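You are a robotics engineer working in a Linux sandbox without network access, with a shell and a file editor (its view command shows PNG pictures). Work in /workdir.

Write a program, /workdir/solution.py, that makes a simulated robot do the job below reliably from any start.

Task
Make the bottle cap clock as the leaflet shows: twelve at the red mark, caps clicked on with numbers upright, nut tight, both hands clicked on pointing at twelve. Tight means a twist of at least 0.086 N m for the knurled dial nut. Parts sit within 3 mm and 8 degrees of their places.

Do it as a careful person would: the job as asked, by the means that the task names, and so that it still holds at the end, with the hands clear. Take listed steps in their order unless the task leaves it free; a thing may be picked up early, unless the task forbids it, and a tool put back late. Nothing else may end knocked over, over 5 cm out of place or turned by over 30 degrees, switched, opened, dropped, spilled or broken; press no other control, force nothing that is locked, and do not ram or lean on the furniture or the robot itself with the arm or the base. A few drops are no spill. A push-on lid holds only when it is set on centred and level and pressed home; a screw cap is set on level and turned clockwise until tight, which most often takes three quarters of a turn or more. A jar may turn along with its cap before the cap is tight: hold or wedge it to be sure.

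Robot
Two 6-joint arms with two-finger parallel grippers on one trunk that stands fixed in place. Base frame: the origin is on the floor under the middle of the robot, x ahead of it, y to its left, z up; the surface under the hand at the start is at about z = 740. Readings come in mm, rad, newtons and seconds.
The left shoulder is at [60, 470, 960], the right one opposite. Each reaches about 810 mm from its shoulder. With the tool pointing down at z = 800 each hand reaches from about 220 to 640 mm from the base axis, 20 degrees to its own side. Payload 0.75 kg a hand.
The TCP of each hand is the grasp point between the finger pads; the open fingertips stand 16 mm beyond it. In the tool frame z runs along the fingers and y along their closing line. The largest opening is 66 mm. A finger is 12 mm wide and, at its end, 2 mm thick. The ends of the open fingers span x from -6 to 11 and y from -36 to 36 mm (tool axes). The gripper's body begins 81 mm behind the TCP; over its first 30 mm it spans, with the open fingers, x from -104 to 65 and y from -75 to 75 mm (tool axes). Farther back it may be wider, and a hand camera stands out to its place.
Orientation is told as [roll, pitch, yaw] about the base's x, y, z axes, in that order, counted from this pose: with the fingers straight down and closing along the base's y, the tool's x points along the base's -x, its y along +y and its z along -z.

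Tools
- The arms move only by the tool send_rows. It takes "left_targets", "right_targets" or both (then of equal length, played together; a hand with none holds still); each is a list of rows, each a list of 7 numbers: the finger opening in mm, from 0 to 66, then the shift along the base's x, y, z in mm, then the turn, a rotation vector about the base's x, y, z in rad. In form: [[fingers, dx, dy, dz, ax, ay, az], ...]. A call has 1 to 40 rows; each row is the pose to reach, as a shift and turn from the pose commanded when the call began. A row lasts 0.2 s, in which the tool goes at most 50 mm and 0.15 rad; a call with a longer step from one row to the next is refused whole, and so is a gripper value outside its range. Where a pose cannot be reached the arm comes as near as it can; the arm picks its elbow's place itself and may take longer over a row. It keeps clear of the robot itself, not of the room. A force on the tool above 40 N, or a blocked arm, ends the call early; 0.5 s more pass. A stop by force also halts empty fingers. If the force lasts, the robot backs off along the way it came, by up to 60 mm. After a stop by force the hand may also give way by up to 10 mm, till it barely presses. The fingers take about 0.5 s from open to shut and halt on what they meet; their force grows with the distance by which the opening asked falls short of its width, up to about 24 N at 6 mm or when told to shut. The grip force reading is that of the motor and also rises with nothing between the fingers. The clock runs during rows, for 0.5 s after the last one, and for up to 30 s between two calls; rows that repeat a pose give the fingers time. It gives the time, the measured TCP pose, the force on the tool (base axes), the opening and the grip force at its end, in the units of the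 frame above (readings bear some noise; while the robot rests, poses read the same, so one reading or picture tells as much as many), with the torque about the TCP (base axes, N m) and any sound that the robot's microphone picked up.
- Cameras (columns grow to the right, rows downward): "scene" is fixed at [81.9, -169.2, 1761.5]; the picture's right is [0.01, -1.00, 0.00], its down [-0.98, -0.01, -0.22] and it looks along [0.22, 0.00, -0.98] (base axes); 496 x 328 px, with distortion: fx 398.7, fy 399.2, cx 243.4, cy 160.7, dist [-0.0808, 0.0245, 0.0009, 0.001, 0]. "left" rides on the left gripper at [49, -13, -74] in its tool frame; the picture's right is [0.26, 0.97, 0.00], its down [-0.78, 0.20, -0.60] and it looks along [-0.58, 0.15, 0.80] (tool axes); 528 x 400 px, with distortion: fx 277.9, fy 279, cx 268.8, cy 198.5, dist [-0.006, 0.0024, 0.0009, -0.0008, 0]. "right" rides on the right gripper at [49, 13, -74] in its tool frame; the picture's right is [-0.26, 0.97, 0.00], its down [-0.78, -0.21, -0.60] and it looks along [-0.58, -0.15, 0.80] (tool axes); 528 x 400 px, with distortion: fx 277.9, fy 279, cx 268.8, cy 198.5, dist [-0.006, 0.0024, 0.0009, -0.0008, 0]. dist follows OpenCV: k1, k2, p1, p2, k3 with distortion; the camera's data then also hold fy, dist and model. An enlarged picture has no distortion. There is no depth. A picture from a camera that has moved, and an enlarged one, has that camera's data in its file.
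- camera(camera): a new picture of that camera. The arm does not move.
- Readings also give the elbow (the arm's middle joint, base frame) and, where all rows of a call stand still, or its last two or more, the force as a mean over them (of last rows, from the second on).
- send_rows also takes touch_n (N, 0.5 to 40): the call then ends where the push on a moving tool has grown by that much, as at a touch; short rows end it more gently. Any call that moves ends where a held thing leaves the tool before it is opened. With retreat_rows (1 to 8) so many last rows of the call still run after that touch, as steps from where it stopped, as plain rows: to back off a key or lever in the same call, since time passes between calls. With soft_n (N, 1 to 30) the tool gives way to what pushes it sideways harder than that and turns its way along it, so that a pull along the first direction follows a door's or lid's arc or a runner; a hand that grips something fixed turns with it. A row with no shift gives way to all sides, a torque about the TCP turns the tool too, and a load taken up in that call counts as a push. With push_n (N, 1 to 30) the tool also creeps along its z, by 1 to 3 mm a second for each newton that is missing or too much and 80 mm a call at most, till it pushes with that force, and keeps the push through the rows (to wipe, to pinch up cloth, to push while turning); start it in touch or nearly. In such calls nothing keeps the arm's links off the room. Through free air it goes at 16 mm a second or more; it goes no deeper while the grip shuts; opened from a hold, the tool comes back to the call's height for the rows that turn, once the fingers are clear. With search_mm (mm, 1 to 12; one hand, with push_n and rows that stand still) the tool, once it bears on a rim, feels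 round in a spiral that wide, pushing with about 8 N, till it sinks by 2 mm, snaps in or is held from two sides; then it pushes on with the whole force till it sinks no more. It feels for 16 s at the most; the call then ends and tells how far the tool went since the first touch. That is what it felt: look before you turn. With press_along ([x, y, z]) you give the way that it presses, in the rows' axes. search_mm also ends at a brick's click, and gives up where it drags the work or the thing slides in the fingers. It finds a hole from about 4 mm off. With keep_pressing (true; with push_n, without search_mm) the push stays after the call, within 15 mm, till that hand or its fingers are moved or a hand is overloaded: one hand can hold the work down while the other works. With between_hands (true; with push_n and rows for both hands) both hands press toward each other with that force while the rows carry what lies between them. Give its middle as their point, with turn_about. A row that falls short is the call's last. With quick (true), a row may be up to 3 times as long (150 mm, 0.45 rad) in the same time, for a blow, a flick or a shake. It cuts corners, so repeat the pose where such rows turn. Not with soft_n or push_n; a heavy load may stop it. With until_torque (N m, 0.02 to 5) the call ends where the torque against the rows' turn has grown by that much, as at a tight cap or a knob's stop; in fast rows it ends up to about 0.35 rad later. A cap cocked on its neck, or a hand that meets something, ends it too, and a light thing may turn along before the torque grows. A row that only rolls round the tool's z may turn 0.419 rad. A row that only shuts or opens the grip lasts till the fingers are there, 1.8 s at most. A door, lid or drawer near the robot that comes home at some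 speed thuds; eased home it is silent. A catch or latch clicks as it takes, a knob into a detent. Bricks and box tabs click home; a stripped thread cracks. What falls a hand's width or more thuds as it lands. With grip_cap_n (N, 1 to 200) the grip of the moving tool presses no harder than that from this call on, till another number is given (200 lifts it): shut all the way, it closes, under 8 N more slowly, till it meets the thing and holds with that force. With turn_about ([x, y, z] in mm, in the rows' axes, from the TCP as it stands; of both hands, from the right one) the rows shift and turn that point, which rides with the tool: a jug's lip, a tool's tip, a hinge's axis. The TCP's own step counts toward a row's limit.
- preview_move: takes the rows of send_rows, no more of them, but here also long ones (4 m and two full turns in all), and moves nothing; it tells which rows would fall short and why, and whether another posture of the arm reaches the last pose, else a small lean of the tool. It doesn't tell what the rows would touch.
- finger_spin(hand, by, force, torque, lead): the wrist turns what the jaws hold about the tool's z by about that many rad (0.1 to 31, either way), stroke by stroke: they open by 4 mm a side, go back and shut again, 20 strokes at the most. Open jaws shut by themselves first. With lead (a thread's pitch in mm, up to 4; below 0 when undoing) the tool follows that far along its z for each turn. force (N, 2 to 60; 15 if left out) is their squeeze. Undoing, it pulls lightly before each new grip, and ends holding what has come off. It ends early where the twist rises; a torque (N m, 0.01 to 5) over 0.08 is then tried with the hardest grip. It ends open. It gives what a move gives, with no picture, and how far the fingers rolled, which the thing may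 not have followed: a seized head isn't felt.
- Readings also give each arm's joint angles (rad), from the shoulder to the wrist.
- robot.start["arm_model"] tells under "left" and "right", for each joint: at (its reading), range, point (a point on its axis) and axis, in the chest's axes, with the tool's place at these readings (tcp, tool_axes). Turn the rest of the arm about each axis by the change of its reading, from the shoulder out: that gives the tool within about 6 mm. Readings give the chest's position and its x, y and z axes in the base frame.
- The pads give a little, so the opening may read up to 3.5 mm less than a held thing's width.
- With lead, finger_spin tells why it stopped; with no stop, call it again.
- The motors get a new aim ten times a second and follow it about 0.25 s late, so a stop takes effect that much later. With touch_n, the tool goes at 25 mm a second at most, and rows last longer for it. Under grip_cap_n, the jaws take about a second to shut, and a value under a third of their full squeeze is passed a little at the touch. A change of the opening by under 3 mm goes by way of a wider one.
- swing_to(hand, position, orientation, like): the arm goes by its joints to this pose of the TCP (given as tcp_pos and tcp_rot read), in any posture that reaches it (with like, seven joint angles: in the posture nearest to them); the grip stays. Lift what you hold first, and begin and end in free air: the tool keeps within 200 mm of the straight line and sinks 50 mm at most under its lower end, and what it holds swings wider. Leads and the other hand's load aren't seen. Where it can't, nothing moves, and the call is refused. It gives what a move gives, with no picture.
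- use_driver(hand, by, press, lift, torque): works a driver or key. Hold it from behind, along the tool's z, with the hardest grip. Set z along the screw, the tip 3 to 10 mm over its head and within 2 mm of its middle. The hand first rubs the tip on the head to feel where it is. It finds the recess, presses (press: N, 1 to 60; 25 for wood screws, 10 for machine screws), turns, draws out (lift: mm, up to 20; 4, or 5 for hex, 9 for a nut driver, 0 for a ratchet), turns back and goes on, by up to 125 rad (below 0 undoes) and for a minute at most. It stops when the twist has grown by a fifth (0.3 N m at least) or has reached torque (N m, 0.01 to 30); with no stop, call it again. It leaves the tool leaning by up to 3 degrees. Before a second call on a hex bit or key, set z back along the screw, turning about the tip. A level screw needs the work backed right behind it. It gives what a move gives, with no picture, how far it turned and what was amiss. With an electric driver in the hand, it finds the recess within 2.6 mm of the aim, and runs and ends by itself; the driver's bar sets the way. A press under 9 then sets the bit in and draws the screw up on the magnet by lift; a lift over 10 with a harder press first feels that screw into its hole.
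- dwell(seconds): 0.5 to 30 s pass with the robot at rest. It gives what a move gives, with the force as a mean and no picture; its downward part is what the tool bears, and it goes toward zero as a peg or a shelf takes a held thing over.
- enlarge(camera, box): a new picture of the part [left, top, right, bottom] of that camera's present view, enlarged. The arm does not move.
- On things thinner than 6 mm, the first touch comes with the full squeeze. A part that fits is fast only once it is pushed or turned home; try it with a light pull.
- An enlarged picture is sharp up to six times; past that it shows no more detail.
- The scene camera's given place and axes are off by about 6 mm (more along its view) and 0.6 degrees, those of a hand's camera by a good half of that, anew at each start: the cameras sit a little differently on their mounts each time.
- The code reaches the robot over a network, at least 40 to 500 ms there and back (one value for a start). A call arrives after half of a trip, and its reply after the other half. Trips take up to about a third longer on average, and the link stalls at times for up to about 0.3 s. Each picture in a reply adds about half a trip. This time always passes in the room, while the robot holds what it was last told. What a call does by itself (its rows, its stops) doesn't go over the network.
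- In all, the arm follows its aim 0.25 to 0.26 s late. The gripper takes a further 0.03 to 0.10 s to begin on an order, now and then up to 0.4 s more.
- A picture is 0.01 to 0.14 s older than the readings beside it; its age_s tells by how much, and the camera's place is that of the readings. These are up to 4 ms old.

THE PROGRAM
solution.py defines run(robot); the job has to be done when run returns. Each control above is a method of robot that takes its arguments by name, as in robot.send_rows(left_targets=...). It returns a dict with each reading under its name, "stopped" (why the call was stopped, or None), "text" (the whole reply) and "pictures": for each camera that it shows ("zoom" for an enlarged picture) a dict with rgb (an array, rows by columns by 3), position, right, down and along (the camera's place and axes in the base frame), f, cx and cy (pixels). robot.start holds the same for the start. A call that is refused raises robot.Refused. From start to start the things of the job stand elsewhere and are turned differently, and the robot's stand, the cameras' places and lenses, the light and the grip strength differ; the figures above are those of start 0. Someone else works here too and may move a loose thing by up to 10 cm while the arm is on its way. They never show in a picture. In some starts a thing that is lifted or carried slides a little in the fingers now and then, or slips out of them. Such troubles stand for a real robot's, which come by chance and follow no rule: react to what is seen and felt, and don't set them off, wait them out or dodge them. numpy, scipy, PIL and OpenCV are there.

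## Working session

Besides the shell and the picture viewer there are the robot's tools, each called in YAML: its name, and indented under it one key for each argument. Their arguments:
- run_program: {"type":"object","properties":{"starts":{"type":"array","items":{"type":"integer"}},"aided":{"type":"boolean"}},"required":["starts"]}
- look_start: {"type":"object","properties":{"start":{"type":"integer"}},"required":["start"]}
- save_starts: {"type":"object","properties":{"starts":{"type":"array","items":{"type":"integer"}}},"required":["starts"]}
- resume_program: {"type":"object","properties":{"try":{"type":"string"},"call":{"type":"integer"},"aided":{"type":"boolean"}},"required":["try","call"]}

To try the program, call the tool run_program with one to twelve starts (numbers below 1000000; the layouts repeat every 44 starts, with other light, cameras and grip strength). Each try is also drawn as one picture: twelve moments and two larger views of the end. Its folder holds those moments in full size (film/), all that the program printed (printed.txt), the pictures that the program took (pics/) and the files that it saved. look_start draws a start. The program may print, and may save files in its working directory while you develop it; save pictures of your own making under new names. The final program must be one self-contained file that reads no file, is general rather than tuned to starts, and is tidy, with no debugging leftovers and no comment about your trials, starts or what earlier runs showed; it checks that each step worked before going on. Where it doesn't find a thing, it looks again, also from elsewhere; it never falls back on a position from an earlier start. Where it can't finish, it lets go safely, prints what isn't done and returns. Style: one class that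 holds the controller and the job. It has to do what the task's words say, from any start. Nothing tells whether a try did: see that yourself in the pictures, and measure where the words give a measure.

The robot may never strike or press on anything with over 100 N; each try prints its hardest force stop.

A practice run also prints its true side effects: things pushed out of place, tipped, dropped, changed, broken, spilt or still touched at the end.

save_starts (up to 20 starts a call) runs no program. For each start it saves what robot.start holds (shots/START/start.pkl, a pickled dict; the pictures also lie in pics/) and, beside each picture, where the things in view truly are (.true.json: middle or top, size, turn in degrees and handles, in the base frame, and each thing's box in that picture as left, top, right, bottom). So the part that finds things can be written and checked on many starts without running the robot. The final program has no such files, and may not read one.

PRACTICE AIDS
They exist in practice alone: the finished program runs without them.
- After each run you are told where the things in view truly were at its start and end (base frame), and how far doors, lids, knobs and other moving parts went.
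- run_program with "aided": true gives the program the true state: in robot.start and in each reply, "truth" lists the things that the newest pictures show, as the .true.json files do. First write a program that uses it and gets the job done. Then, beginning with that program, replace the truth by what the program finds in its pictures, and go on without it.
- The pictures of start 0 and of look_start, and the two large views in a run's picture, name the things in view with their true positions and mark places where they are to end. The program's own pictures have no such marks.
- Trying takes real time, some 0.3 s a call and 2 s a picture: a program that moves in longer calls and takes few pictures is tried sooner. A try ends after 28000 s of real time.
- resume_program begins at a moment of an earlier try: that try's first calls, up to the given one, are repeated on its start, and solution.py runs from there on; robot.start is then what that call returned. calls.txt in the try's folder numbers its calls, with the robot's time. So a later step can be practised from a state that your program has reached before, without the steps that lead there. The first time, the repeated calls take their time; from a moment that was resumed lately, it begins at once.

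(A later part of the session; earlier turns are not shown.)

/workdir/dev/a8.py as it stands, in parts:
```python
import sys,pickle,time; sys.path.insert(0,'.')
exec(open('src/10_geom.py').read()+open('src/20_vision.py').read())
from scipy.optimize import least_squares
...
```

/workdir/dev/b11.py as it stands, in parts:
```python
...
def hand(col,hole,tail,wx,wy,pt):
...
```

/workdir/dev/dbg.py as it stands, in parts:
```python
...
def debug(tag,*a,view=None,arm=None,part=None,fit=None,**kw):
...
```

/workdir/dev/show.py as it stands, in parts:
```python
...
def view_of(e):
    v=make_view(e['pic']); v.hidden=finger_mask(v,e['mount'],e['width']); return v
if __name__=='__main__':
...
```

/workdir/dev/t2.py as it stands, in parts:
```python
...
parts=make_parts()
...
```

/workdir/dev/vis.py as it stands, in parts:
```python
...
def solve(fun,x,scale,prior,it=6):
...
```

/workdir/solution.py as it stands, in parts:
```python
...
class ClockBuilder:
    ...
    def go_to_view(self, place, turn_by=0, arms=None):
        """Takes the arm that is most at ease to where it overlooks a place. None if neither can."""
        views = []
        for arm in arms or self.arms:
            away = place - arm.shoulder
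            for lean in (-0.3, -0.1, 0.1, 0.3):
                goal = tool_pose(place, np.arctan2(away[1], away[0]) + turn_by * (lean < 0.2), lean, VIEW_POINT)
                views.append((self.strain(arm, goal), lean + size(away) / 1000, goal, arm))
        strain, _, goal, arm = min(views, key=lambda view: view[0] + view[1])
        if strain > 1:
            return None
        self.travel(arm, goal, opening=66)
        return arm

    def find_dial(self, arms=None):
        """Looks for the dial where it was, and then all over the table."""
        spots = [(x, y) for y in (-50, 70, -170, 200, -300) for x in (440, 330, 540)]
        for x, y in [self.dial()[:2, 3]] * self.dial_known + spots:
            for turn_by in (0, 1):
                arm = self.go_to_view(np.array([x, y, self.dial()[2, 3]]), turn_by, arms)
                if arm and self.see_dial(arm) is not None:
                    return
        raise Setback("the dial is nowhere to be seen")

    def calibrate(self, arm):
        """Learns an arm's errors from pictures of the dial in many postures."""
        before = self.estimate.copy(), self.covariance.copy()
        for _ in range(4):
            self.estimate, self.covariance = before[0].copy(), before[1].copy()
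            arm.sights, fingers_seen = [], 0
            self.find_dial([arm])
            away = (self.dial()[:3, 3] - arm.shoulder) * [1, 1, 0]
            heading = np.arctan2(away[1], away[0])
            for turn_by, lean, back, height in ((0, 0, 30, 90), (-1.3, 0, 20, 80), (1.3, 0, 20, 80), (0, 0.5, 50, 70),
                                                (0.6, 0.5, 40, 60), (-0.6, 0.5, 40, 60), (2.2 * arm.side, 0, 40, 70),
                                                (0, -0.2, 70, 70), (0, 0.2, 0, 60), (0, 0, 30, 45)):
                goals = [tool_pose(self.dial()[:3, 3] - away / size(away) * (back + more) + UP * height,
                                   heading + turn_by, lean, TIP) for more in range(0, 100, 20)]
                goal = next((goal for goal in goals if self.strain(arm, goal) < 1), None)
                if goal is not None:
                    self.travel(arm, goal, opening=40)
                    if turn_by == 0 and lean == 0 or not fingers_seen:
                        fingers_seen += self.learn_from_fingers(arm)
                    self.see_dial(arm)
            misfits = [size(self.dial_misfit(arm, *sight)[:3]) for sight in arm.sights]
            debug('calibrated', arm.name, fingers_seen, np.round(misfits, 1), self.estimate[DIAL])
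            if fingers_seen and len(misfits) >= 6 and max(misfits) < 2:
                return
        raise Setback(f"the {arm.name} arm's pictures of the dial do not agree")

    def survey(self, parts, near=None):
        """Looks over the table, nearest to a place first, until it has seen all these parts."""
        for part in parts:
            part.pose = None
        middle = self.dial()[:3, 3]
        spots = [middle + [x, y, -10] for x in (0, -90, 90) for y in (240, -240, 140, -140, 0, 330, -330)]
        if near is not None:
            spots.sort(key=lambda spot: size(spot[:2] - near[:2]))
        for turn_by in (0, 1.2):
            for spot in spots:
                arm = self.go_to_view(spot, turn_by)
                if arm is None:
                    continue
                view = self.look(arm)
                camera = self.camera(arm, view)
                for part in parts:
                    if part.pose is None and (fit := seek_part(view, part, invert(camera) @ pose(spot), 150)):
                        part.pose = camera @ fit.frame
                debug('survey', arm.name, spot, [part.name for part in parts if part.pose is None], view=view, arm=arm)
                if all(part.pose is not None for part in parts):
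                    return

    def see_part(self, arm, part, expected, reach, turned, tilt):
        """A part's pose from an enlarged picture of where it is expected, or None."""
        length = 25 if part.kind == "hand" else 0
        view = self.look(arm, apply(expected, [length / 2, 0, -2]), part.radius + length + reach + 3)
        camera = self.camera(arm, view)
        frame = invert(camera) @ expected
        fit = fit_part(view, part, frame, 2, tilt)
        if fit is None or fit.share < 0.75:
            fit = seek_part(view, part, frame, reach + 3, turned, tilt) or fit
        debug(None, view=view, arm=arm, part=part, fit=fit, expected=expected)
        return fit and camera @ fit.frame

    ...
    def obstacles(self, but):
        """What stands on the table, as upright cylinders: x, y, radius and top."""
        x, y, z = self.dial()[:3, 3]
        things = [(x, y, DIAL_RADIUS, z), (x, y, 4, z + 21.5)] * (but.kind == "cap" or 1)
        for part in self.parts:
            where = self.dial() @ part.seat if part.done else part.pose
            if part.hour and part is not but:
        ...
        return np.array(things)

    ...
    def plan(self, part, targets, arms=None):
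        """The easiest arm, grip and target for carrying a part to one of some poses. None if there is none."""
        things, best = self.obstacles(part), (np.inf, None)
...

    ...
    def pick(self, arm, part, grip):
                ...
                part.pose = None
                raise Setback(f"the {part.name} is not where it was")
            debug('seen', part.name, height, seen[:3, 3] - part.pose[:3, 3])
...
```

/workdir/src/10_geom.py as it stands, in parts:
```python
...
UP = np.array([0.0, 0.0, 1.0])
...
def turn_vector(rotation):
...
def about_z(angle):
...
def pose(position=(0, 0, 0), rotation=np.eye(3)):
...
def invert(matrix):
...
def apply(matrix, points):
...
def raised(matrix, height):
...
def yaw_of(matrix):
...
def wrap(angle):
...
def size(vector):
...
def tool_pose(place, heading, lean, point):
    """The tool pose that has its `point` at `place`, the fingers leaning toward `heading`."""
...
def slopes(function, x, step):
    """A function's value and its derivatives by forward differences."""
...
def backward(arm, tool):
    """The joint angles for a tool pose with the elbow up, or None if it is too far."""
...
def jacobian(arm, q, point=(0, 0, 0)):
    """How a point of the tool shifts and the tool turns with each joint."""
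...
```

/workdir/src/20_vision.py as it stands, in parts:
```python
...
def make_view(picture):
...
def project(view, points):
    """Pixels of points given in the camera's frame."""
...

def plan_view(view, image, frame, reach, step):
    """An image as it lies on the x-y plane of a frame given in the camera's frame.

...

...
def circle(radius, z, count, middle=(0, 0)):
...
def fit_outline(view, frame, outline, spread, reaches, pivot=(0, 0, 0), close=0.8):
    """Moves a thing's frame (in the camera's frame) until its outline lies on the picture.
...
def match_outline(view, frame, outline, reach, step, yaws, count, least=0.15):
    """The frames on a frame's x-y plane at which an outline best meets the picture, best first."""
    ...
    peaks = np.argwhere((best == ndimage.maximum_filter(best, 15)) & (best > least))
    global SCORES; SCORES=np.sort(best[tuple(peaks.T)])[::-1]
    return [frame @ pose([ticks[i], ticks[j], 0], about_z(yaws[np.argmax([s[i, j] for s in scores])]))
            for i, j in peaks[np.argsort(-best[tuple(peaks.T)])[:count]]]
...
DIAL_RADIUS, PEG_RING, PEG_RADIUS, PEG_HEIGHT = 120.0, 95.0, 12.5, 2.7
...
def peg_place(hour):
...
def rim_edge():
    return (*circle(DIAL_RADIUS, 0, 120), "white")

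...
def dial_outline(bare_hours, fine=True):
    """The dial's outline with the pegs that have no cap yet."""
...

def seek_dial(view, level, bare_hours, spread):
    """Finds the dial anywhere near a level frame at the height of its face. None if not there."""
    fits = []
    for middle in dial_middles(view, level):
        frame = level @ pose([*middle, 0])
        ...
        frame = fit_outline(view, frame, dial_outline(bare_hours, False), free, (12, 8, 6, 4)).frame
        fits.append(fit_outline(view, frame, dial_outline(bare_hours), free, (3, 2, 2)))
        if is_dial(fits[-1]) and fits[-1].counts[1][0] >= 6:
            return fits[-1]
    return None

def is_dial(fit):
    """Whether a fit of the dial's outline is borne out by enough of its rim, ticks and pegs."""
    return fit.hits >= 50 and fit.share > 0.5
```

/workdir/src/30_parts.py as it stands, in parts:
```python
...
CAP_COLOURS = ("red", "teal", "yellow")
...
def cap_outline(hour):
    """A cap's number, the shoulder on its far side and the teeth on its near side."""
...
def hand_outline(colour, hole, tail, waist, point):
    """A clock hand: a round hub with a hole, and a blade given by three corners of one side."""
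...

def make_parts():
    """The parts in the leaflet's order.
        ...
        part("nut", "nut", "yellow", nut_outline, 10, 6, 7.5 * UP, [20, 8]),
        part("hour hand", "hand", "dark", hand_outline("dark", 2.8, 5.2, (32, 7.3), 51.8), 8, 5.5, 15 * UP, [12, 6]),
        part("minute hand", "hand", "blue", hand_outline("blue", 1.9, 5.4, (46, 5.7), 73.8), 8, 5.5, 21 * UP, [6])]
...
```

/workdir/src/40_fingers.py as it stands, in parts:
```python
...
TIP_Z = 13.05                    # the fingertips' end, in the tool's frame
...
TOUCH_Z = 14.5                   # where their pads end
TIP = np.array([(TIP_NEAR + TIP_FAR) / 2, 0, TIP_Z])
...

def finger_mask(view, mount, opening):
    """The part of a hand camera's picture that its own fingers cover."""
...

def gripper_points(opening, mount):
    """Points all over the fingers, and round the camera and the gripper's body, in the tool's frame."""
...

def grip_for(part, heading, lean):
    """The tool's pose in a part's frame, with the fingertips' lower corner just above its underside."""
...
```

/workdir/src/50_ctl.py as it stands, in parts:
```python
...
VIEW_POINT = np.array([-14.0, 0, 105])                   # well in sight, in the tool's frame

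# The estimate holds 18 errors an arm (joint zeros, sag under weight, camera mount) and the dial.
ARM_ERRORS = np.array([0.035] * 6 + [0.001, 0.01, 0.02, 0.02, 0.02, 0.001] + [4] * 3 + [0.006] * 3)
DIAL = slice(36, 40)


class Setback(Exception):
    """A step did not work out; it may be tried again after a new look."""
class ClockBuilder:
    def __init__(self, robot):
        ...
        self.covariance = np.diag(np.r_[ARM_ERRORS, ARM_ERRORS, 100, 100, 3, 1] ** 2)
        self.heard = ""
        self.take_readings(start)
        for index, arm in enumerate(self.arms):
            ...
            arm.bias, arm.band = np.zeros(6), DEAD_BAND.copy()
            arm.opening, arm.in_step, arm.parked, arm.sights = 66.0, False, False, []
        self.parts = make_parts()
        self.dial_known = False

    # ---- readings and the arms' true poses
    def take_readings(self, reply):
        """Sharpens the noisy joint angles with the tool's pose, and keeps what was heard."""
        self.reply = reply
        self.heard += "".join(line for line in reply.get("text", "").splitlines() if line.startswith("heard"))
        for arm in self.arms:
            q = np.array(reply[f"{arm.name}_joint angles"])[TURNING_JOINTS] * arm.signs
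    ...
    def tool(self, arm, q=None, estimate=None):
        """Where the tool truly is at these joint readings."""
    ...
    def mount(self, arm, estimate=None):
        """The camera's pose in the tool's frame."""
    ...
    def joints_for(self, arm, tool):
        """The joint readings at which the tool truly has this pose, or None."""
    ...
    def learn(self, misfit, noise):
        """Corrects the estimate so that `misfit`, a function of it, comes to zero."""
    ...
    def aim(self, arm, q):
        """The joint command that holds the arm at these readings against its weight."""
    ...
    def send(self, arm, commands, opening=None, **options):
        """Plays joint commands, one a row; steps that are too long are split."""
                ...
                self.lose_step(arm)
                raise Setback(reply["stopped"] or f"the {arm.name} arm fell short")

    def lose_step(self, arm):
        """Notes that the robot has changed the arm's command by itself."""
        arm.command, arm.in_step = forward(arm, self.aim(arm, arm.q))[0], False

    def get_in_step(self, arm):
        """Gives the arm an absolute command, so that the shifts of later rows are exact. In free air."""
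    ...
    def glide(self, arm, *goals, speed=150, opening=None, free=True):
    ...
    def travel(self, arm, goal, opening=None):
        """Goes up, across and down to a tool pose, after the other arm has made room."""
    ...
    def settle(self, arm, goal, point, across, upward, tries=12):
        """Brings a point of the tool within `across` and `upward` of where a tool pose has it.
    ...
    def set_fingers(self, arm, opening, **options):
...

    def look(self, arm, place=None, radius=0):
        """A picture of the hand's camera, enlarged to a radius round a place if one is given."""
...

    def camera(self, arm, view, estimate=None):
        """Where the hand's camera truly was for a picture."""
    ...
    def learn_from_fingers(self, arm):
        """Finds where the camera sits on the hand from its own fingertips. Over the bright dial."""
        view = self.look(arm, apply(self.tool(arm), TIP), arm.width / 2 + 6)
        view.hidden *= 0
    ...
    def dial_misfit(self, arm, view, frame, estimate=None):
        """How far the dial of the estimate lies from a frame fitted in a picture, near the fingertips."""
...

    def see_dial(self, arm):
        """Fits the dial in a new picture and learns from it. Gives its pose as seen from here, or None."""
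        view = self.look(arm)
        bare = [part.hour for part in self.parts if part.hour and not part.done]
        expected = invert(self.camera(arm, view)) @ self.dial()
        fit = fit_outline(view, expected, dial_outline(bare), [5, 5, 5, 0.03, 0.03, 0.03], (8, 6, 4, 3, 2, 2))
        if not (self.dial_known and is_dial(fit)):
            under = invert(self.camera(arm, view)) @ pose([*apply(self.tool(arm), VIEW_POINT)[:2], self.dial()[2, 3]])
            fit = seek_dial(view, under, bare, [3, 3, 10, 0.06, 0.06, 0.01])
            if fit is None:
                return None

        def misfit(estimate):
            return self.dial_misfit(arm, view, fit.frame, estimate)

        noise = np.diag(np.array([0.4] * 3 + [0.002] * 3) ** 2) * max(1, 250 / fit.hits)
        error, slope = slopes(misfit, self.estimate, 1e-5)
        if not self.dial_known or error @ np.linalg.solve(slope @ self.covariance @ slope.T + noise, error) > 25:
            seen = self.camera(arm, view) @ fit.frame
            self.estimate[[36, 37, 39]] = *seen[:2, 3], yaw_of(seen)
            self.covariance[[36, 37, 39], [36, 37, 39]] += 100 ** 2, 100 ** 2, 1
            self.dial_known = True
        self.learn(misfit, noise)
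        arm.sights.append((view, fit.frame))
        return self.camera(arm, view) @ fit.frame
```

View /workdir/v/a.png

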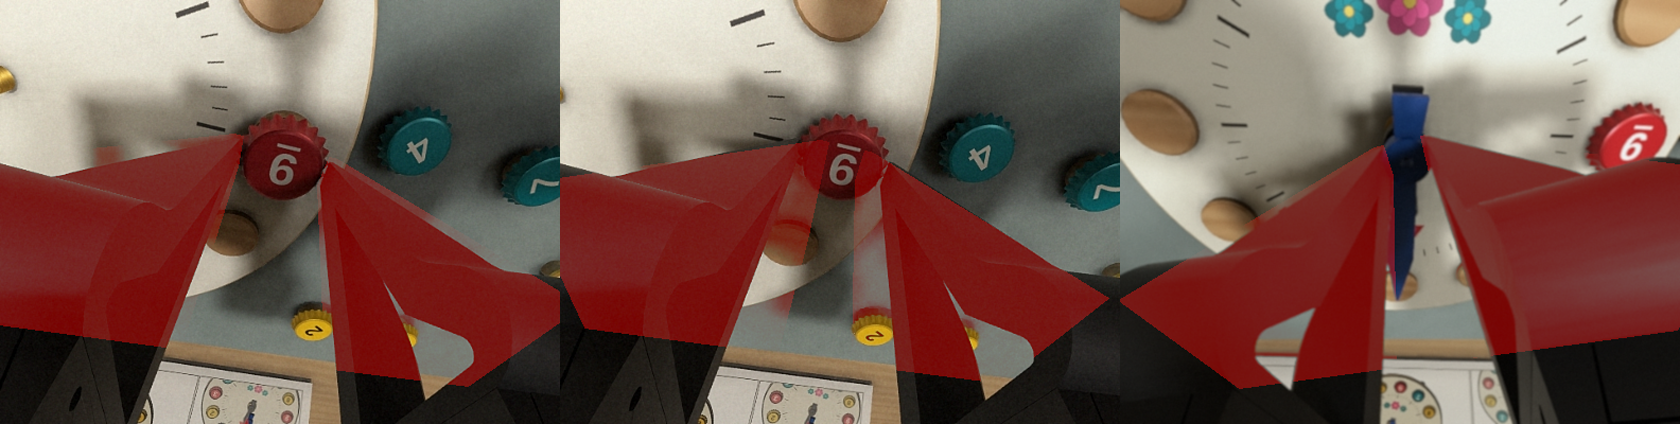

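```bash
cd /workdir && cp -r src src_old1 && python3 - <<'E'
def sub(f,a,b,n=1):
    s=open(f).read(); assert s.count(a)>=1,(f,a); open(f,'w').write(s.replace(a,b))
V='src/20_vision.py'
sub(V,"\n    global SCORES; SCORES=np.sort(best[tuple(peaks.T)])[::-1]","")
sub(V,'''def plan_view(''','''def hide(view, points):
    """Marks what lies behind a convex thing, given by points in the camera's frame, as hidden."""
    cv2.fillConvexPoly(view.hidden, cv2.convexHull(np.round(project(view, points)).astype(np.int32)), 1)


def plan_view(''')
sub(V,"return (*circle(DIAL_RADIUS, 0, 120), \"white\")","return (*circle(DIAL_RADIUS, 0, 150), \"white\")")
sub(V,'''        if is_dial(fits[-1]) and fits[-1].counts[1][0] >= 6:
            return fits[-1]''','''        if is_dial(fit, 60) and fit.counts[1][0] >= 6:
            return fit''')
sub(V,"        fits.append(fit_outline(view, frame, dial_outline(bare_hours), free, (3, 2, 2)))","        fit = fit_outline(view, frame, dial_outline(bare_hours), free, (3, 2, 2), pivot)")
sub(V,"    fits = []\n","")
sub(V,"def seek_dial(view, level, bare_hours, spread):","def seek_dial(view, level, bare_hours, spread):")
sub(V,"(3, 2, 2), pivot)","(3, 2, 2))")
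sub(V,'''def is_dial(fit):''','''def is_dial(fit, least):''')
sub(V,"return fit.hits >= 50 and","return fit.hits >= least and")

P='src/30_parts.py'
s=open(P).read()
s=s[:s.index('def make_parts')]+'''def new_part(name, kind, radius, height, depth, seat, lips=(), colour=None, outline=None, hour=None):
    """`depth` is how far down the fingertips take it and `seat` its place in the dial's frame.

    `lips` are the heights over the seat at which it has to find its way onto a peg or a step of
    the shaft. `pose` is where it lies, if that is known.
    """
    return SimpleNamespace(name=name, kind=kind, radius=radius, height=height, depth=depth, seat=pose(seat),
                           lips=lips, colour=colour, outline=outline, hour=hour, pose=None, done=False)


def make_parts():
    """The parts in the leaflet's order."""
    caps = [new_part(f"cap {hour}", "cap", 15.7, 6, 5.6, peg_place(hour) + 5.7 * UP, [3],
                     CAP_COLOURS[hour % 3], cap_outline(hour), hour) for hour in [12, *range(1, 12)]]
    return caps + [
        new_part("washer", "washer", 8, 1.5, 4, 1.5 * UP, [21.5, 9.5], "yellow", washer_outline),
        new_part("nut", "nut", 10, 6, 5.6, 7.5 * UP, [20, 14], "yellow", nut_outline),
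        new_part("hour hand", "hand", 8, 5.5, 4.8, 15 * UP, [12, 6], "dark",
                 hand_outline("dark", 2.8, 5.2, (32, 7.3), 51.8)),
        new_part("minute hand", "hand", 8, 5.5, 4.8, 21 * UP, [6], "blue",
                 hand_outline("blue", 1.9, 5.4, (46, 5.7), 73.8))]


def is_round(part):
    return part.kind in ("washer", "nut")


def hull_of(part):
    """Points that enclose a part, in its own frame."""
    rims = [circle(part.radius, z, 12)[0] for z in (0, -part.height)]
    return np.vstack(rims + ([part.outline(100 * UP)[0][0][::3]] if part.kind == "hand" else []))


def fit_part(view, part, frame, spread):
    """Fits a part's outline from a frame that may be off by a shift, a rise and a tilt. None if it fails."""
    scale = view.focal[0] / frame[2, 3]
    shift, rise, tilt = spread
    reaches = [max(2.0, round(scale * width)) for width in (1.6, 1.2, 0.8, 0.4, 0.25, 0.2)]
    close = max(0.7, scale * (0.3 if part.kind == "nut" else 0.15))
    fit = fit_outline(view, frame, part.outline, [shift, shift, rise, tilt, tilt, 1e-6 if is_round(part) else 0.05],
                      reaches, close=close)
    whole = [len(edge[0]) for edge in part.outline(invert(fit.frame)[:3, 3])]
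    hits, seen = fit.counts[0]
    if part.hour:
        good = hits > 0.85 * seen and seen > 0.8 * whole[0]
    else:
        good = hits > 0.65 * seen and fit.hits > 0.4 * sum(whole)
    return fit if good and fit.share > 0.55 else None


def spot_part(view, part, frame, reach, count, least=0.15):
    """Frames within `reach` of a frame's origin at which something has a part's colour and size."""
    if part.kind == "hand":
        return match_outline(view, frame, part.outline, reach, 2.0, np.arange(90) * np.pi / 45, count, least)
    disc = [(*circle(part.radius - 0.5, -part.height / 2, 40), part.colour)]
    return match_outline(view, frame, lambda eye: disc, reach, 1.2, [0], count, least)


def seek_part(view, part, frame, reach, turned, spread):
    """Finds a part within `reach` of a frame and turned by no more than so much. None if not there."""
    step = 0.035 if part.kind == "hand" else 0.1
    yaws = [0] if is_round(part) else np.arange(-round(turned / step), round(turned / step) + 1) * step
    starts = match_outline(view, frame, part.outline, reach, 1.0 if part.kind == "hand" else 0.5, yaws, 2)
    return max(filter(None, (fit_part(view, part, start, spread) for start in starts)),
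               key=lambda fit: fit.share, default=None)
'''
open(P,'w').write(s)

F='src/40_fingers.py'
s=open(F).read()
a=s.index('def finger_mask'); b=s.index('def gripper_points')
s=s[:a]+'''def hide_fingers(view, mount, opening):
    """Marks the part of a hand camera's picture that its own gripper covers."""
    for side in (-1, 1):
        corners = [(x, side * (opening / 2 + y), TIP_Z - back)
                   for back, xs, ys in ((-0.7, (-1.8, 9.7), (-0.8, 2.2)), (55, (-20, 17), (2, 43)),
                                        (80, (-60, -20), (4, 100)))
                   for x in xs for y in ys]
        hide(view, apply(invert(mount), corners))


'''+s[b:]
a=s.index('def grip_for')
s=s[:a]+'''def grip_for(depth, heading, lean):
    """The tool's pose in a part's frame, with the fingertips' lowest corner so deep under its top."""
    touch = np.array([TIP[0] + 3.5 * np.clip(lean / 0.3, -1, 1), 0, TOUCH_Z])
    return tool_pose(-UP * (depth - 1.5 * abs(np.sin(lean))), heading, lean, touch)


'''
open(F,'w').write(s)

C='src/50_ctl.py'
sub(C,'''            arm.opening, arm.in_step, arm.parked, arm.sights = 66.0, False, False, []
        self.parts = make_parts()
        self.dial_known = False
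''','''            arm.opening, arm.in_step, arm.parked, arm.calibrated, arm.sights = 66.0, False, False, False, []
            arm.part = arm.held = arm.taken_from = None
        self.parts = make_parts()
        self.pin = new_part("dial's pin", "pin", 1.7, 6, 5, 21.5 * UP)
        self.dial_known, self.dial_home = False, None
''')
sub(C,'''        self.heard = ""
''','''        self.clicked = False
''')
sub(C,'''        """Sharpens the noisy joint angles with the tool's pose, and keeps what was heard."""
        self.reply = reply
        self.heard += "".join(line for line in reply.get("text", "").splitlines() if line.startswith("heard"))
''','''        """Sharpens the noisy joint angles with the tool's pose, and listens for a part's click."""
        self.reply = reply
        for line in reply.get("text", "").splitlines():
            if line.startswith("heard") and ("snap" in line or "pop" in line):
                self.clicked = line.rfind("snap") > line.rfind("pop")
''')
sub(C,'''                raise Setback(reply["stopped"] or f"the {arm.name} arm fell short")
''','''                raise Setback(reply["stopped"] or f"the {arm.name} arm fell short")
            if arm.part and not self.holds(arm):
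                raise Setback(f"the {arm.part.name} is no longer between the fingers")

    def holds(self, arm):
        return arm.part is not None and arm.width > arm.part.radius
''')
s=open(C).read()
a=s.index('    def look(self'); b=s.index('    def camera(self')
s=s[:a]+'''    def look(self, arm, points=None, margin=0):
        """A picture of the hand's camera, enlarged to some points and a margin if they are given."""
        if points is None:
            picture = self.robot.camera(camera=arm.name)["pictures"][arm.name]
        else:
            points = apply(invert(self.tool(arm) @ self.mount(arm)), points)
            pixels, shape = project(arm.lens, points), arm.lens.shape
            span = np.ptp(pixels, axis=0) + 2 * margin * arm.lens.focal / max(points[:, 2].min(), 20)
            half = np.clip((span / shape).max(), 1 / 6, 1) * shape / 2
            middle = np.clip((pixels.min(0) + pixels.max(0)) / 2, half, shape - half)
            box = np.round(np.r_[middle - half, middle + half]).astype(int).tolist()
            picture = self.robot.enlarge(camera=arm.name, box=box)["pictures"]["zoom"]
        view = make_view(picture)
        q = backward(arm, view.pose @ invert(arm.nominal_mount))
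        if q is not None and np.abs(q - arm.q).max() < 0.05:
            arm.q = q
        view.q = arm.q
        hide_fingers(view, self.mount(arm), arm.width)
        return view

'''+s[b:]
s=s.replace("view = self.look(arm, apply(self.tool(arm), TIP), arm.width / 2 + 6)","view = self.look(arm, apply(self.tool(arm), [TIP]), arm.width / 2 + 6)")
a=s.index('    def see_dial(self')
s=s[:a]+'''    def see_dial(self, arm):
        """Fits the dial in a new picture and learns from it. Gives its pose as seen from here, or None."""
        view = self.look(arm)
        if arm.part:
            hide(view, apply(invert(self.mount(arm)) @ arm.held, 1.1 * hull_of(arm.part)))
        bare = [part.hour for part in self.parts if part.hour and not part.done]
        expected = invert(self.camera(arm, view)) @ self.dial()
        pivot = apply(invert(self.dial()) @ self.tool(arm), TIP)
        spread, least = ([4, 4, 0.5, 0.004, 0.004, 0.03], 30) if arm.calibrated else ([5, 5, 5, 0.03, 0.03, 0.03], 60)
        fit = fit_outline(view, expected, dial_outline(bare), spread, (10, 8, 6, 4, 3, 2, 2), pivot)
        if not (self.dial_known and is_dial(fit, least)):
            debug('dial?', fit.counts, view=view, arm=arm, fit=fit)
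            under = invert(self.camera(arm, view)) @ pose([*apply(self.tool(arm), VIEW_POINT)[:2], self.dial()[2, 3]])
            fit = seek_dial(view, under, bare, [3, 3, 10, 0.06, 0.06, 0.01])
            if fit is None:
                return None

        def misfit(estimate):
            return self.dial_misfit(arm, view, fit.frame, estimate)

        if arm.calibrated:
            self.covariance[DIAL_PLACE, DIAL_PLACE] += 0.7 ** 2, 0.7 ** 2, 0.004 ** 2
        noise = np.diag(np.array([0.4] * 3 + [0.002] * 3) ** 2) * max(1, 250 / fit.hits)
        error, slope = slopes(misfit, self.estimate, 1e-5)
        if not self.dial_known or error @ np.linalg.solve(slope @ self.covariance @ slope.T + noise, error) > 25:
            seen = self.camera(arm, view) @ fit.frame
            debug('dial moved', seen[:3, 3] - self.dial()[:3, 3], np.degrees(yaw_of(seen)), fit.counts)
            self.estimate[DIAL_PLACE] = *seen[:2, 3], yaw_of(seen)
            self.covariance[DIAL_PLACE, DIAL_PLACE] += 100 ** 2, 100 ** 2, 1
            self.dial_known = True
        self.learn(misfit, noise)
        if not arm.calibrated:
            arm.sights.append((view, fit.frame))
        return self.camera(arm, view) @ fit.frame

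'''
s=s.replace("DIAL = slice(36, 40)\n","DIAL, DIAL_PLACE = slice(36, 40), [36, 37, 39]\n")
open(C,'w').write(s)
E
cat > src/60_job.py <<'E'
    # ---- finding the dial and the parts

    def go_to_view(self, place, turn_by=0, arms=None):
        """Takes the arm that is most at ease to where it overlooks a place. None if neither can."""
        views = []
        for arm in arms or self.arms:
            away = place - arm.shoulder
            for lean in (-0.3, -0.1, 0.1, 0.3):
                goal = tool_pose(place, np.arctan2(away[1], away[0]) + turn_by * (lean < 0.2), lean, VIEW_POINT)
                views.append((self.strain(arm, goal), lean + size(away) / 1000, goal, arm))
        strain, _, goal, arm = min(views, key=lambda view: view[0] + view[1])
        if strain > 1:
            return None
        self.travel(arm, goal, opening=None if arm.part else 66)
        return arm

    def find_dial(self, arms=None):
        """Looks for the dial where it was, and then all over the table."""
        spots = [(x, y) for y in (-50, 70, -170, 200, -300) for x in (440, 330, 540)]
        if self.dial_known:
            last = self.dial()[:2, 3]
            spots = [last] + sorted(spots, key=lambda spot: size(spot - last))
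        for x, y in spots:
            for turn_by in (0, 1):
                arm = self.go_to_view(np.array([x, y, self.dial()[2, 3]]), turn_by, arms)
                if arm and self.see_dial(arm) is not None:
                    return
        raise Setback("the dial is nowhere to be seen")

    def calibrate(self, arm):
        """Learns an arm's errors from pictures of the dial in many postures."""
        before = self.estimate.copy(), self.covariance.copy()
        for _ in range(4):
            self.estimate, self.covariance = before[0].copy(), before[1].copy()
            arm.sights, fingers_seen = [], 0
            self.find_dial([arm])
            away = (self.dial()[:3, 3] - arm.shoulder) * [1, 1, 0]
            heading = np.arctan2(away[1], away[0])
            for turn_by, lean, back, height in ((0, 0, 30, 90), (-1.3, 0, 20, 80), (1.3, 0, 20, 80), (0, 0.5, 50, 70),
                                                (0.6, 0.5, 40, 60), (-0.6, 0.5, 40, 60), (2.2 * arm.side, 0, 40, 70),
                                                (0, -0.2, 70, 70), (0, 0.2, 0, 60), (0, 0, 30, 45)):
                goals = [tool_pose(self.dial()[:3, 3] - away / size(away) * (back + more) + UP * height,
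                                   heading + turn_by, lean, TIP) for more in range(0, 100, 20)]
                goal = next((goal for goal in goals if self.strain(arm, goal) < 1), None)
                if goal is not None:
                    self.travel(arm, goal, opening=40)
                    if turn_by == 0 and lean == 0 or not fingers_seen:
                        fingers_seen += self.learn_from_fingers(arm)
                    self.see_dial(arm)
            misfits = [size(self.dial_misfit(arm, *sight)[:3]) for sight in arm.sights]
            debug('calibrated', arm.name, fingers_seen, np.round(misfits, 1), self.estimate[DIAL])
            if fingers_seen and len(misfits) >= 6 and max(misfits) < 2:
                arm.calibrated, arm.sights = True, []
                return
        raise Setback(f"the {arm.name} arm's pictures of the dial do not agree")

    def survey(self, parts, near=None):
        """Looks over the table, nearest to a place first, until it has seen all these parts."""
        middle = self.dial()[:3, 3]
        spots = [middle + [x, y, POST_TOP] for x in (-10, -80, 60) for y in (215, -215, 300, -300, 110, -110, 0)]
        if near is not None:
            spots = sorted(spots, key=lambda spot: size(spot[:2] - near[:2]))
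            spots.insert(0, np.array([*near[:2], middle[2]]))
        for turn_by in (0, 1.2, -1.2):
            for spot in spots:
                if arm := self.go_to_view(spot, turn_by):
                    self.identify(arm, spot)
                    debug('survey', arm.name, spot, [part.name for part in parts if part.pose is None])
                if all(part.pose is not None for part in parts):
                    return

    def identify(self, arm, spot):
        """Enlarges whatever looks like a missing part in the hand's picture, and notes the parts it finds."""
        view = self.look(arm)
        debug(None, view=view, arm=arm)
        camera, dial = self.camera(arm, view), self.dial()[:3, 3]
        loose = [part for part in self.parts if not part.done]
        missing = {(part.kind, part.colour): part for part in loose if part.pose is None}
        for (kind, colour), sample_part in missing.items():
            alike = [part for part in loose if (part.kind, part.colour) == (kind, colour)]
            for on_dial in (False, True):
                level = pose([*spot[:2], dial[2] + (sample_part.height if on_dial else POST_TOP)])
                for frame in spot_part(view, sample_part, invert(camera) @ level, 170, 8, LIKENESS[kind]):
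                    guess = camera @ frame
                    off_middle = size(guess[:2, 3] - dial[:2])
                    if (off_middle < DIAL_RADIUS if on_dial else off_middle > DIAL_RADIUS + 10) and any(
                            part.pose is None for part in alike) and not self.is_taken(guess):
                        self.read_part(arm, alike, guess)

    def is_taken(self, guess):
        """Whether a part is known to lie at this place."""
        places = [self.dial() @ part.seat if part.done else part.pose for part in self.parts]
        return any(size(place[:2, 3] - guess[:2, 3]) < 15 for place in places if place is not None)

    def read_part(self, arm, alike, guess):
        """Tells from an enlarged picture which of some like parts lies at a place, if any."""
        part = alike[0]
        view = self.look(arm, apply(guess, hull_of(part)), 14 if part.kind == "hand" else 6)
        camera = self.camera(arm, view)
        frame, reach, turned, ways = invert(camera) @ guess, 5, np.pi, [np.eye(4)]
        if part.kind == "hand":
            middle = hull_of(part)[:, 0].max() - 20
            reach, turned, ways = 16, 0.15, [np.eye(4), pose([middle, 0, 0], about_z(np.pi))]
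        fits = [(fit.share, fit, part) for part in alike for way in ways
                if (fit := seek_part(view, part, frame @ way, reach, turned, (3, 5, 0.005)))]
        fit = None
        if fits:
            _, fit, part = max(fits, key=lambda entry: entry[0])
            part.pose = camera @ fit.frame
        debug(None, view=view, arm=arm, part=part, fit=fit, expected=guess)

    def see_part(self, arm, part, expected, reach, turned, spread):
        """A part's pose from an enlarged picture of where it is expected, or None."""
        view = self.look(arm, apply(expected, hull_of(part)), reach + 2)
        camera = self.camera(arm, view)
        frame = invert(camera) @ expected
        fit = fit_part(view, part, frame, spread)
        if fit is None or fit.share < 0.75:
            other = seek_part(view, part, frame, reach + 3, turned, np.array(spread) * [1, 2, 2])
            fit = other if fit is None or other and other.share > fit.share + 0.05 else fit
        debug(None, view=view, arm=arm, part=part, fit=fit, expected=expected)
        return fit and camera @ fit.frame

    # ---- choosing grips

    def obstacles(self, but):
        """What stands on the table, as upright cylinders: x, y, radius and top."""
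        x, y, z = self.dial()[:3, 3]
        things = [(x, y, DIAL_RADIUS, z)] + [(x, y, 4, z + 21.5)] * (but.kind == "cap")
        for part in self.parts:
            where = self.dial() @ part.seat if part.done else part.pose
            if part.hour and part is not but:
                things.append((*apply(self.dial(), peg_place(part.hour))[:2], PEG_RADIUS, z + PEG_HEIGHT))
            if part is not but and where is not None:
                for along in range(-16, 70, 8) if part.kind == "hand" else [0]:
                    x, y, top = apply(where, [along, 0, 0])
                    things.append((x, y, part.radius, top))
        return np.array(things)

    def crowding(self, arm, tool, opening, things):
        """How hard a tool pose is: under 1 if the arm reaches it and nothing is in the way."""
        strain = max(self.strain(arm, tool), self.strain(arm, raised(tool, 25)))
        if strain >= 1:
            return strain
        points = apply(tool, gripper_points(opening, self.mount(arm)))
        things = things[things[:, 3] > points[:, 2].min() + 0.8]
        gaps = np.maximum(np.linalg.norm(points[:, None, :2] - things[:, :2], axis=2) - things[:, 2],
                          points[:, 2:] - things[:, 3])
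        return max(strain, (5 - gaps.min(initial=5)) / 4)

    def plan(self, part, targets, arms=None, pressing=False):
        """The easiest arm, grip and target for carrying a part to one of some poses. None if there is none."""
        things, best = self.obstacles(part), (np.inf, None)
        depth, opening = (0, PRESS_OPENING) if pressing else (part.depth, 2 * part.radius + 9)
        headings = np.arange(24) * np.pi / 12
        if part.kind == "hand" and not pressing:
            headings = np.add.outer([0, np.pi], [0, -0.15, 0.15, -0.3, 0.3]).ravel()
        for lean in (0, 0.15, -0.15, 0.3, -0.3, 0.4, 0.5, 0.6):
            for arm in arms or self.arms:
                for heading in headings:
                    base = 1.5 * abs(lean) + 0.05 * abs(wrap(yaw_of(part.pose) + heading + 0.5 * arm.side))
                    if base >= best[0]:
                        continue
                    grip = grip_for(depth, heading, lean)
                    at_pick = self.crowding(arm, part.pose @ grip, opening, things)
                    for target in targets if at_pick < 1 else []:
                        worst = max(at_pick, self.crowding(arm, target @ grip, opening, things))
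                        if worst < 1 and base + worst < best[0]:
                            best = base + worst, (arm, grip, target)
        return best[1]

    # ---- handling a part

    def approach(self, arm, part, grip, opening):
        """Brings the fingers round a part that lies at its pose, looking at it on the way."""
        self.travel(arm, raised(part.pose @ grip, 22), opening=max(opening + 12, 40))
        for height, reach in ((22, 8), (0, 2)):
            seen = self.see_part(arm, part, part.pose, reach, 0.3, (2, 3 if height else 1, 0.01))
            if seen is None and height:
                self.last_seen, part.pose = part.pose[:3, 3], None
                raise Setback(f"the {part.name} is not where it was")
            if seen is not None:
                debug('  seen', height, seen[:3, 3] - part.pose[:3, 3])
                part.pose = pose(seen[:3, 3], about_z(yaw_of(part.pose if is_round(part) else seen)))
            goal = part.pose @ grip
            if height:
                self.glide(arm, raised(goal, 10), opening=opening)
                self.settle(arm, raised(goal, 10), TIP, 1.5, 2)
                self.glide(arm, goal, speed=30)
            ok = self.settle(arm, raised(goal, -0.2), TIP, *((1.5, 1.5) if height else (0.7, 0.7)))
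        debug('  at grip', ok, apply(self.tool(arm), TIP) - apply(goal, TIP))

    def pick(self, arm, part, grip):
        """Takes a part between the fingers."""
        self.approach(arm, part, grip, 2 * part.radius + 10)
        held = invert(self.tool(arm)) @ part.pose
        self.set_fingers(arm, 0)
        debug('  width', arm.width)
        if not (-2.2 if part.hour else -3.6) < arm.width - 2 * part.radius < 1.5:
            raise Setback(f"the fingers did not close well on the {part.name}")
        arm.part, arm.held, arm.taken_from, part.pose = part, held, part.pose, None

    def see_held(self, arm):
        """Measures anew how the part lies between the fingers."""
        part, before = arm.part, arm.held
        spread = (1.5, 1, 0.05) if part.hour else (1.5, 0.3, 0.02)
        seen = self.see_part(arm, part, self.tool(arm) @ before, 3, 0.4, spread)
        if seen is not None:
            arm.held = invert(self.tool(arm)) @ seen
        change = invert(before) @ arm.held
        debug('  held', arm.width, seen is not None, change[:3, 3], turn_vector(change[:3, :3]) * 57.3)
        return seen is not None

    def line_up(self, arm, target):
        """Brings the held part just over a pose in the dial's frame. Gives the tool's pose for setting it there."""
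        part, seen = arm.part, False
        point = apply(arm.held, -UP * part.height)
        self.travel(arm, raised(self.dial() @ target @ invert(arm.held), part.lips[0] + 9))
        for across, upward in ((1.5, 1.5), (0.6 if part.hour else 0.3, 1.2)):
            dial = self.see_dial(arm)
            if dial is None:
                self.find_dial([arm])
                raise Setback("the dial had to be sought")
            debug('  dial', dial[:3, 3] - self.dial()[:3, 3])
            seen |= self.see_held(arm)
            goal, point = dial @ target @ invert(arm.held), apply(arm.held, -UP * part.height)
            ok = self.settle(arm, raised(goal, part.lips[0] + 2.5), point, across, upward)
        debug('  hover', ok, apply(self.tool(arm), point) - apply(goal, point))
        if not seen:
            raise Setback(f"the {part.name} lies askew between the fingers")
        return goal, point

    def gap(self, arm, goal, point):
        """How far a point of the tool is from where a tool pose has it."""
        return apply(self.tool(arm), point) - apply(goal, point)

    def sink(self, arm, goal, point, enough, feel=False):
        """Lowers the tool lightly until it is `enough` over a pose or meets something. Gives the height left.

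        With `feel` it seeks a way on where it is held up.
        """
        height, misses = self.gap(arm, goal, point)[2], 0
        while height > enough and misses <= (3 if feel else 1):
            if misses and feel:
                self.circle_round(arm, goal, point, 0.6 * misses)
            self.glide(arm, raised(goal, max(self.gap(arm, goal, point)[2] - 4, -1.5)), speed=15, free=False)
            before, height = height, self.gap(arm, goal, point)[2]
            misses = misses + 1 if height > before - 0.7 else 0
            debug('   down', self.gap(arm, goal, point))
        return height

    def circle_round(self, arm, goal, point, radius):
        """Rubs a point of the tool round its goal with the wrist alone, bearing down lightly."""
        angles = np.arange(21) * np.pi / 4
        radii = radius * np.minimum(1, np.minimum(angles, angles[-1] - angles) / 2)
        shifts = np.c_[radii * np.cos(angles), radii * np.sin(angles)] - self.gap(arm, goal, point)[:2]
        steps = np.zeros((len(angles), 6))
        steps[:, 3:5] = np.linalg.solve(jacobian(arm, arm.q, point)[:2, 3:5], shifts.T).T
        lead = np.clip(np.diff(steps, axis=0, prepend=0) / 0.001, -1, 1) * arm.band
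        load = self.load(arm, -6 * UP, point) * [1, 1, 1, 0.4, 0.4, 0]
        self.send(arm, self.aim(arm, arm.q) + load + steps + lead)
        debug('   felt', radius, self.gap(arm, goal, point))

    def push(self, arm, goal, point, forces):
        """Presses down over a tool pose with ever more force, until a click is heard."""
        for force in forces:
            if self.clicked:
                return
            q = self.joints_for(arm, raised(goal, self.gap(arm, goal, point)[2]))
            self.send(arm, [self.aim(arm, arm.q if q is None else q) + self.load(arm, -UP * force, point)] * 3)
            debug('   push', force, self.gap(arm, goal, point))

    def let_go(self, arm):
        """Opens the fingers without pulling at what they hold, and draws them up."""
        part, arm.part = arm.part, None
        self.send(arm, [self.aim(arm, arm.q) + self.load(arm, -2.5 * UP, TIP)] * 3, 2 * part.radius + 8)
        part.pose = self.tool(arm) @ arm.held
        self.glide(arm, raised(self.tool(arm), 24), speed=60, free=False)

    def set_down(self, arm, where):
        """Lays the held part on whatever is at a pose."""
        goal, point = where @ invert(arm.held), apply(arm.held, -UP * arm.part.height)
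        self.travel(arm, raised(goal, 8))
        self.settle(arm, raised(goal, 5), point, 1, 1.5)
        self.sink(arm, goal, point, 0.5)
        self.let_go(arm)

    def put_on(self, arm, target):
        """Sets the held part onto its peg or the shaft, and clicks it home if it is a cap or a hand."""
        part = arm.part
        enough = {"cap": 1.2, "washer": 5, "nut": 7, "hand": 2}[part.kind]
        for _ in range(3):
            goal, point = self.line_up(arm, target)
            self.clicked = False
            if self.sink(arm, goal, point, enough, feel=not part.hour) < max(part.lips[-1] - 1.5, 4.5):
                break
        else:
            raise Setback(f"the {part.name} does not go on")
        if not is_round(part):
            self.push(arm, goal, point, (5, 9, 13))
        self.let_go(arm)

    def press_home(self, part):
        """Presses on a part's top with the fingertips."""
        plan = self.plan(part, [part.pose], pressing=True)
        if plan is None:
            raise Setback(f"no finger reaches the {part.name}")
        arm, grip, _ = plan
        goal, point = part.pose @ grip, invert(grip)[:3, 3]
        self.travel(arm, raised(goal, 14), opening=PRESS_OPENING)
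        self.settle(arm, raised(goal, 9 if part.name == "hour hand" else 4), point, 0.7, 1.5)
        self.clicked = False
        self.sink(arm, goal, point, 0.5)
        self.push(arm, goal, point, (8, 14, 20, 26))
        self.glide(arm, raised(goal, 24), speed=60, free=False)
        self.set_fingers(arm, 44)
        return arm

    def misplacement(self, arm, part):
        """Sees where a part lies, and gives its pose relative to its seat. None if it is not near there."""
        dial = self.see_dial(arm)
        seat = (self.dial() if dial is None else dial) @ part.seat
        expected = seat if part.pose is None or part.kind != "nut" else raised(seat, part.pose[2, 3] - seat[2, 3])
        part.pose = self.see_part(arm, part, expected, 4, 0.4, (2, 2, 0.04))
        if part.pose is None:
            return None
        error = invert(seat) @ part.pose
        debug('  result', error[:3, 3], turn_vector(error[:3, :3]) * 57.3, self.clicked)
        return error

    def move_dial(self, place):
        """Draws the dial by its pin to another place."""
        pin = self.pin
        pin.pose = self.dial() @ pin.seat
        plan = self.plan(pin, [pose([*place, pin.pose[2, 3]], pin.pose[:3, :3])])
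        if plan is None:
            return
        arm, grip, target = plan
        self.travel(arm, raised(pin.pose @ grip, 12), opening=24)
        dial = self.see_dial(arm)
        if dial is None or size(dial[:2, 3] - pin.pose[:2, 3]) > 15:
            raise Setback("the dial is not where it was")
        goal = dial @ pin.seat @ grip
        self.glide(arm, goal, speed=40)
        self.settle(arm, goal, TIP, 1, 1)
        self.set_fingers(arm, 0)
        start = self.tool(arm)
        if arm.width > 0.5:
            self.glide(arm, pose(target[:3, 3] - pin.pose[:3, 3]) @ start, speed=25, free=False)
        debug('  dragged', arm.width, self.tool(arm)[:3, 3] - start[:3, 3])
        self.estimate[DIAL_PLACE[:2]] += (apply(self.tool(arm), TIP) - apply(start, TIP))[:2]
        self.covariance[DIAL_PLACE, DIAL_PLACE] += 3 ** 2, 3 ** 2, 0.05 ** 2
        self.set_fingers(arm, 24)
        self.find_dial([arm])

E
python3 - <<'E'
C='/workdir/src/50_ctl.py'
s=open(C).read()
s=s.replace('''# The estimate holds''','''POST_TOP = -12.5                                         # the top of a waiting part, from the face
PRESS_OPENING = 9                                        # fingertips this far apart clear the pin
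LIKENESS = {"cap": 0.6, "washer": 0.58, "nut": 0.58, "hand": 0.45}  # a match worth a closer look

# The estimate holds''')
s=s.replace("self.dial_known, self.dial_home = False, None","self.dial_known, self.dial_home, self.last_seen = False, None, None")
open(C,'w').write(s)
s=open('/workdir/dev/show.py').read()
s=s.replace("v.hidden=finger_mask(v,e['mount'],e['width'])","hide_fingers(v,e['mount'],e['width'])")
open('/workdir/dev/show.py','w').write(s)
E
cat dev/dbg.py | head -8
```

```text
import pickle, time as _time
np.set_printoptions(precision=2,suppress=True,linewidth=200)
LOG=[]; SPY=None
def debug(tag,*a,view=None,arm=None,part=None,fit=None,**kw):
    if tag is not None: print(f'{SPY.t:.0f}s #{SPY.n}',tag,*[round(float(x),2) if isinstance(x,float) else x for x in a])
    if view is not None:
        c=SPY.c; pic=dict(SPY.pic); pic['rgb']=cv2.imencode('.png',pic['rgb'])[1]
```

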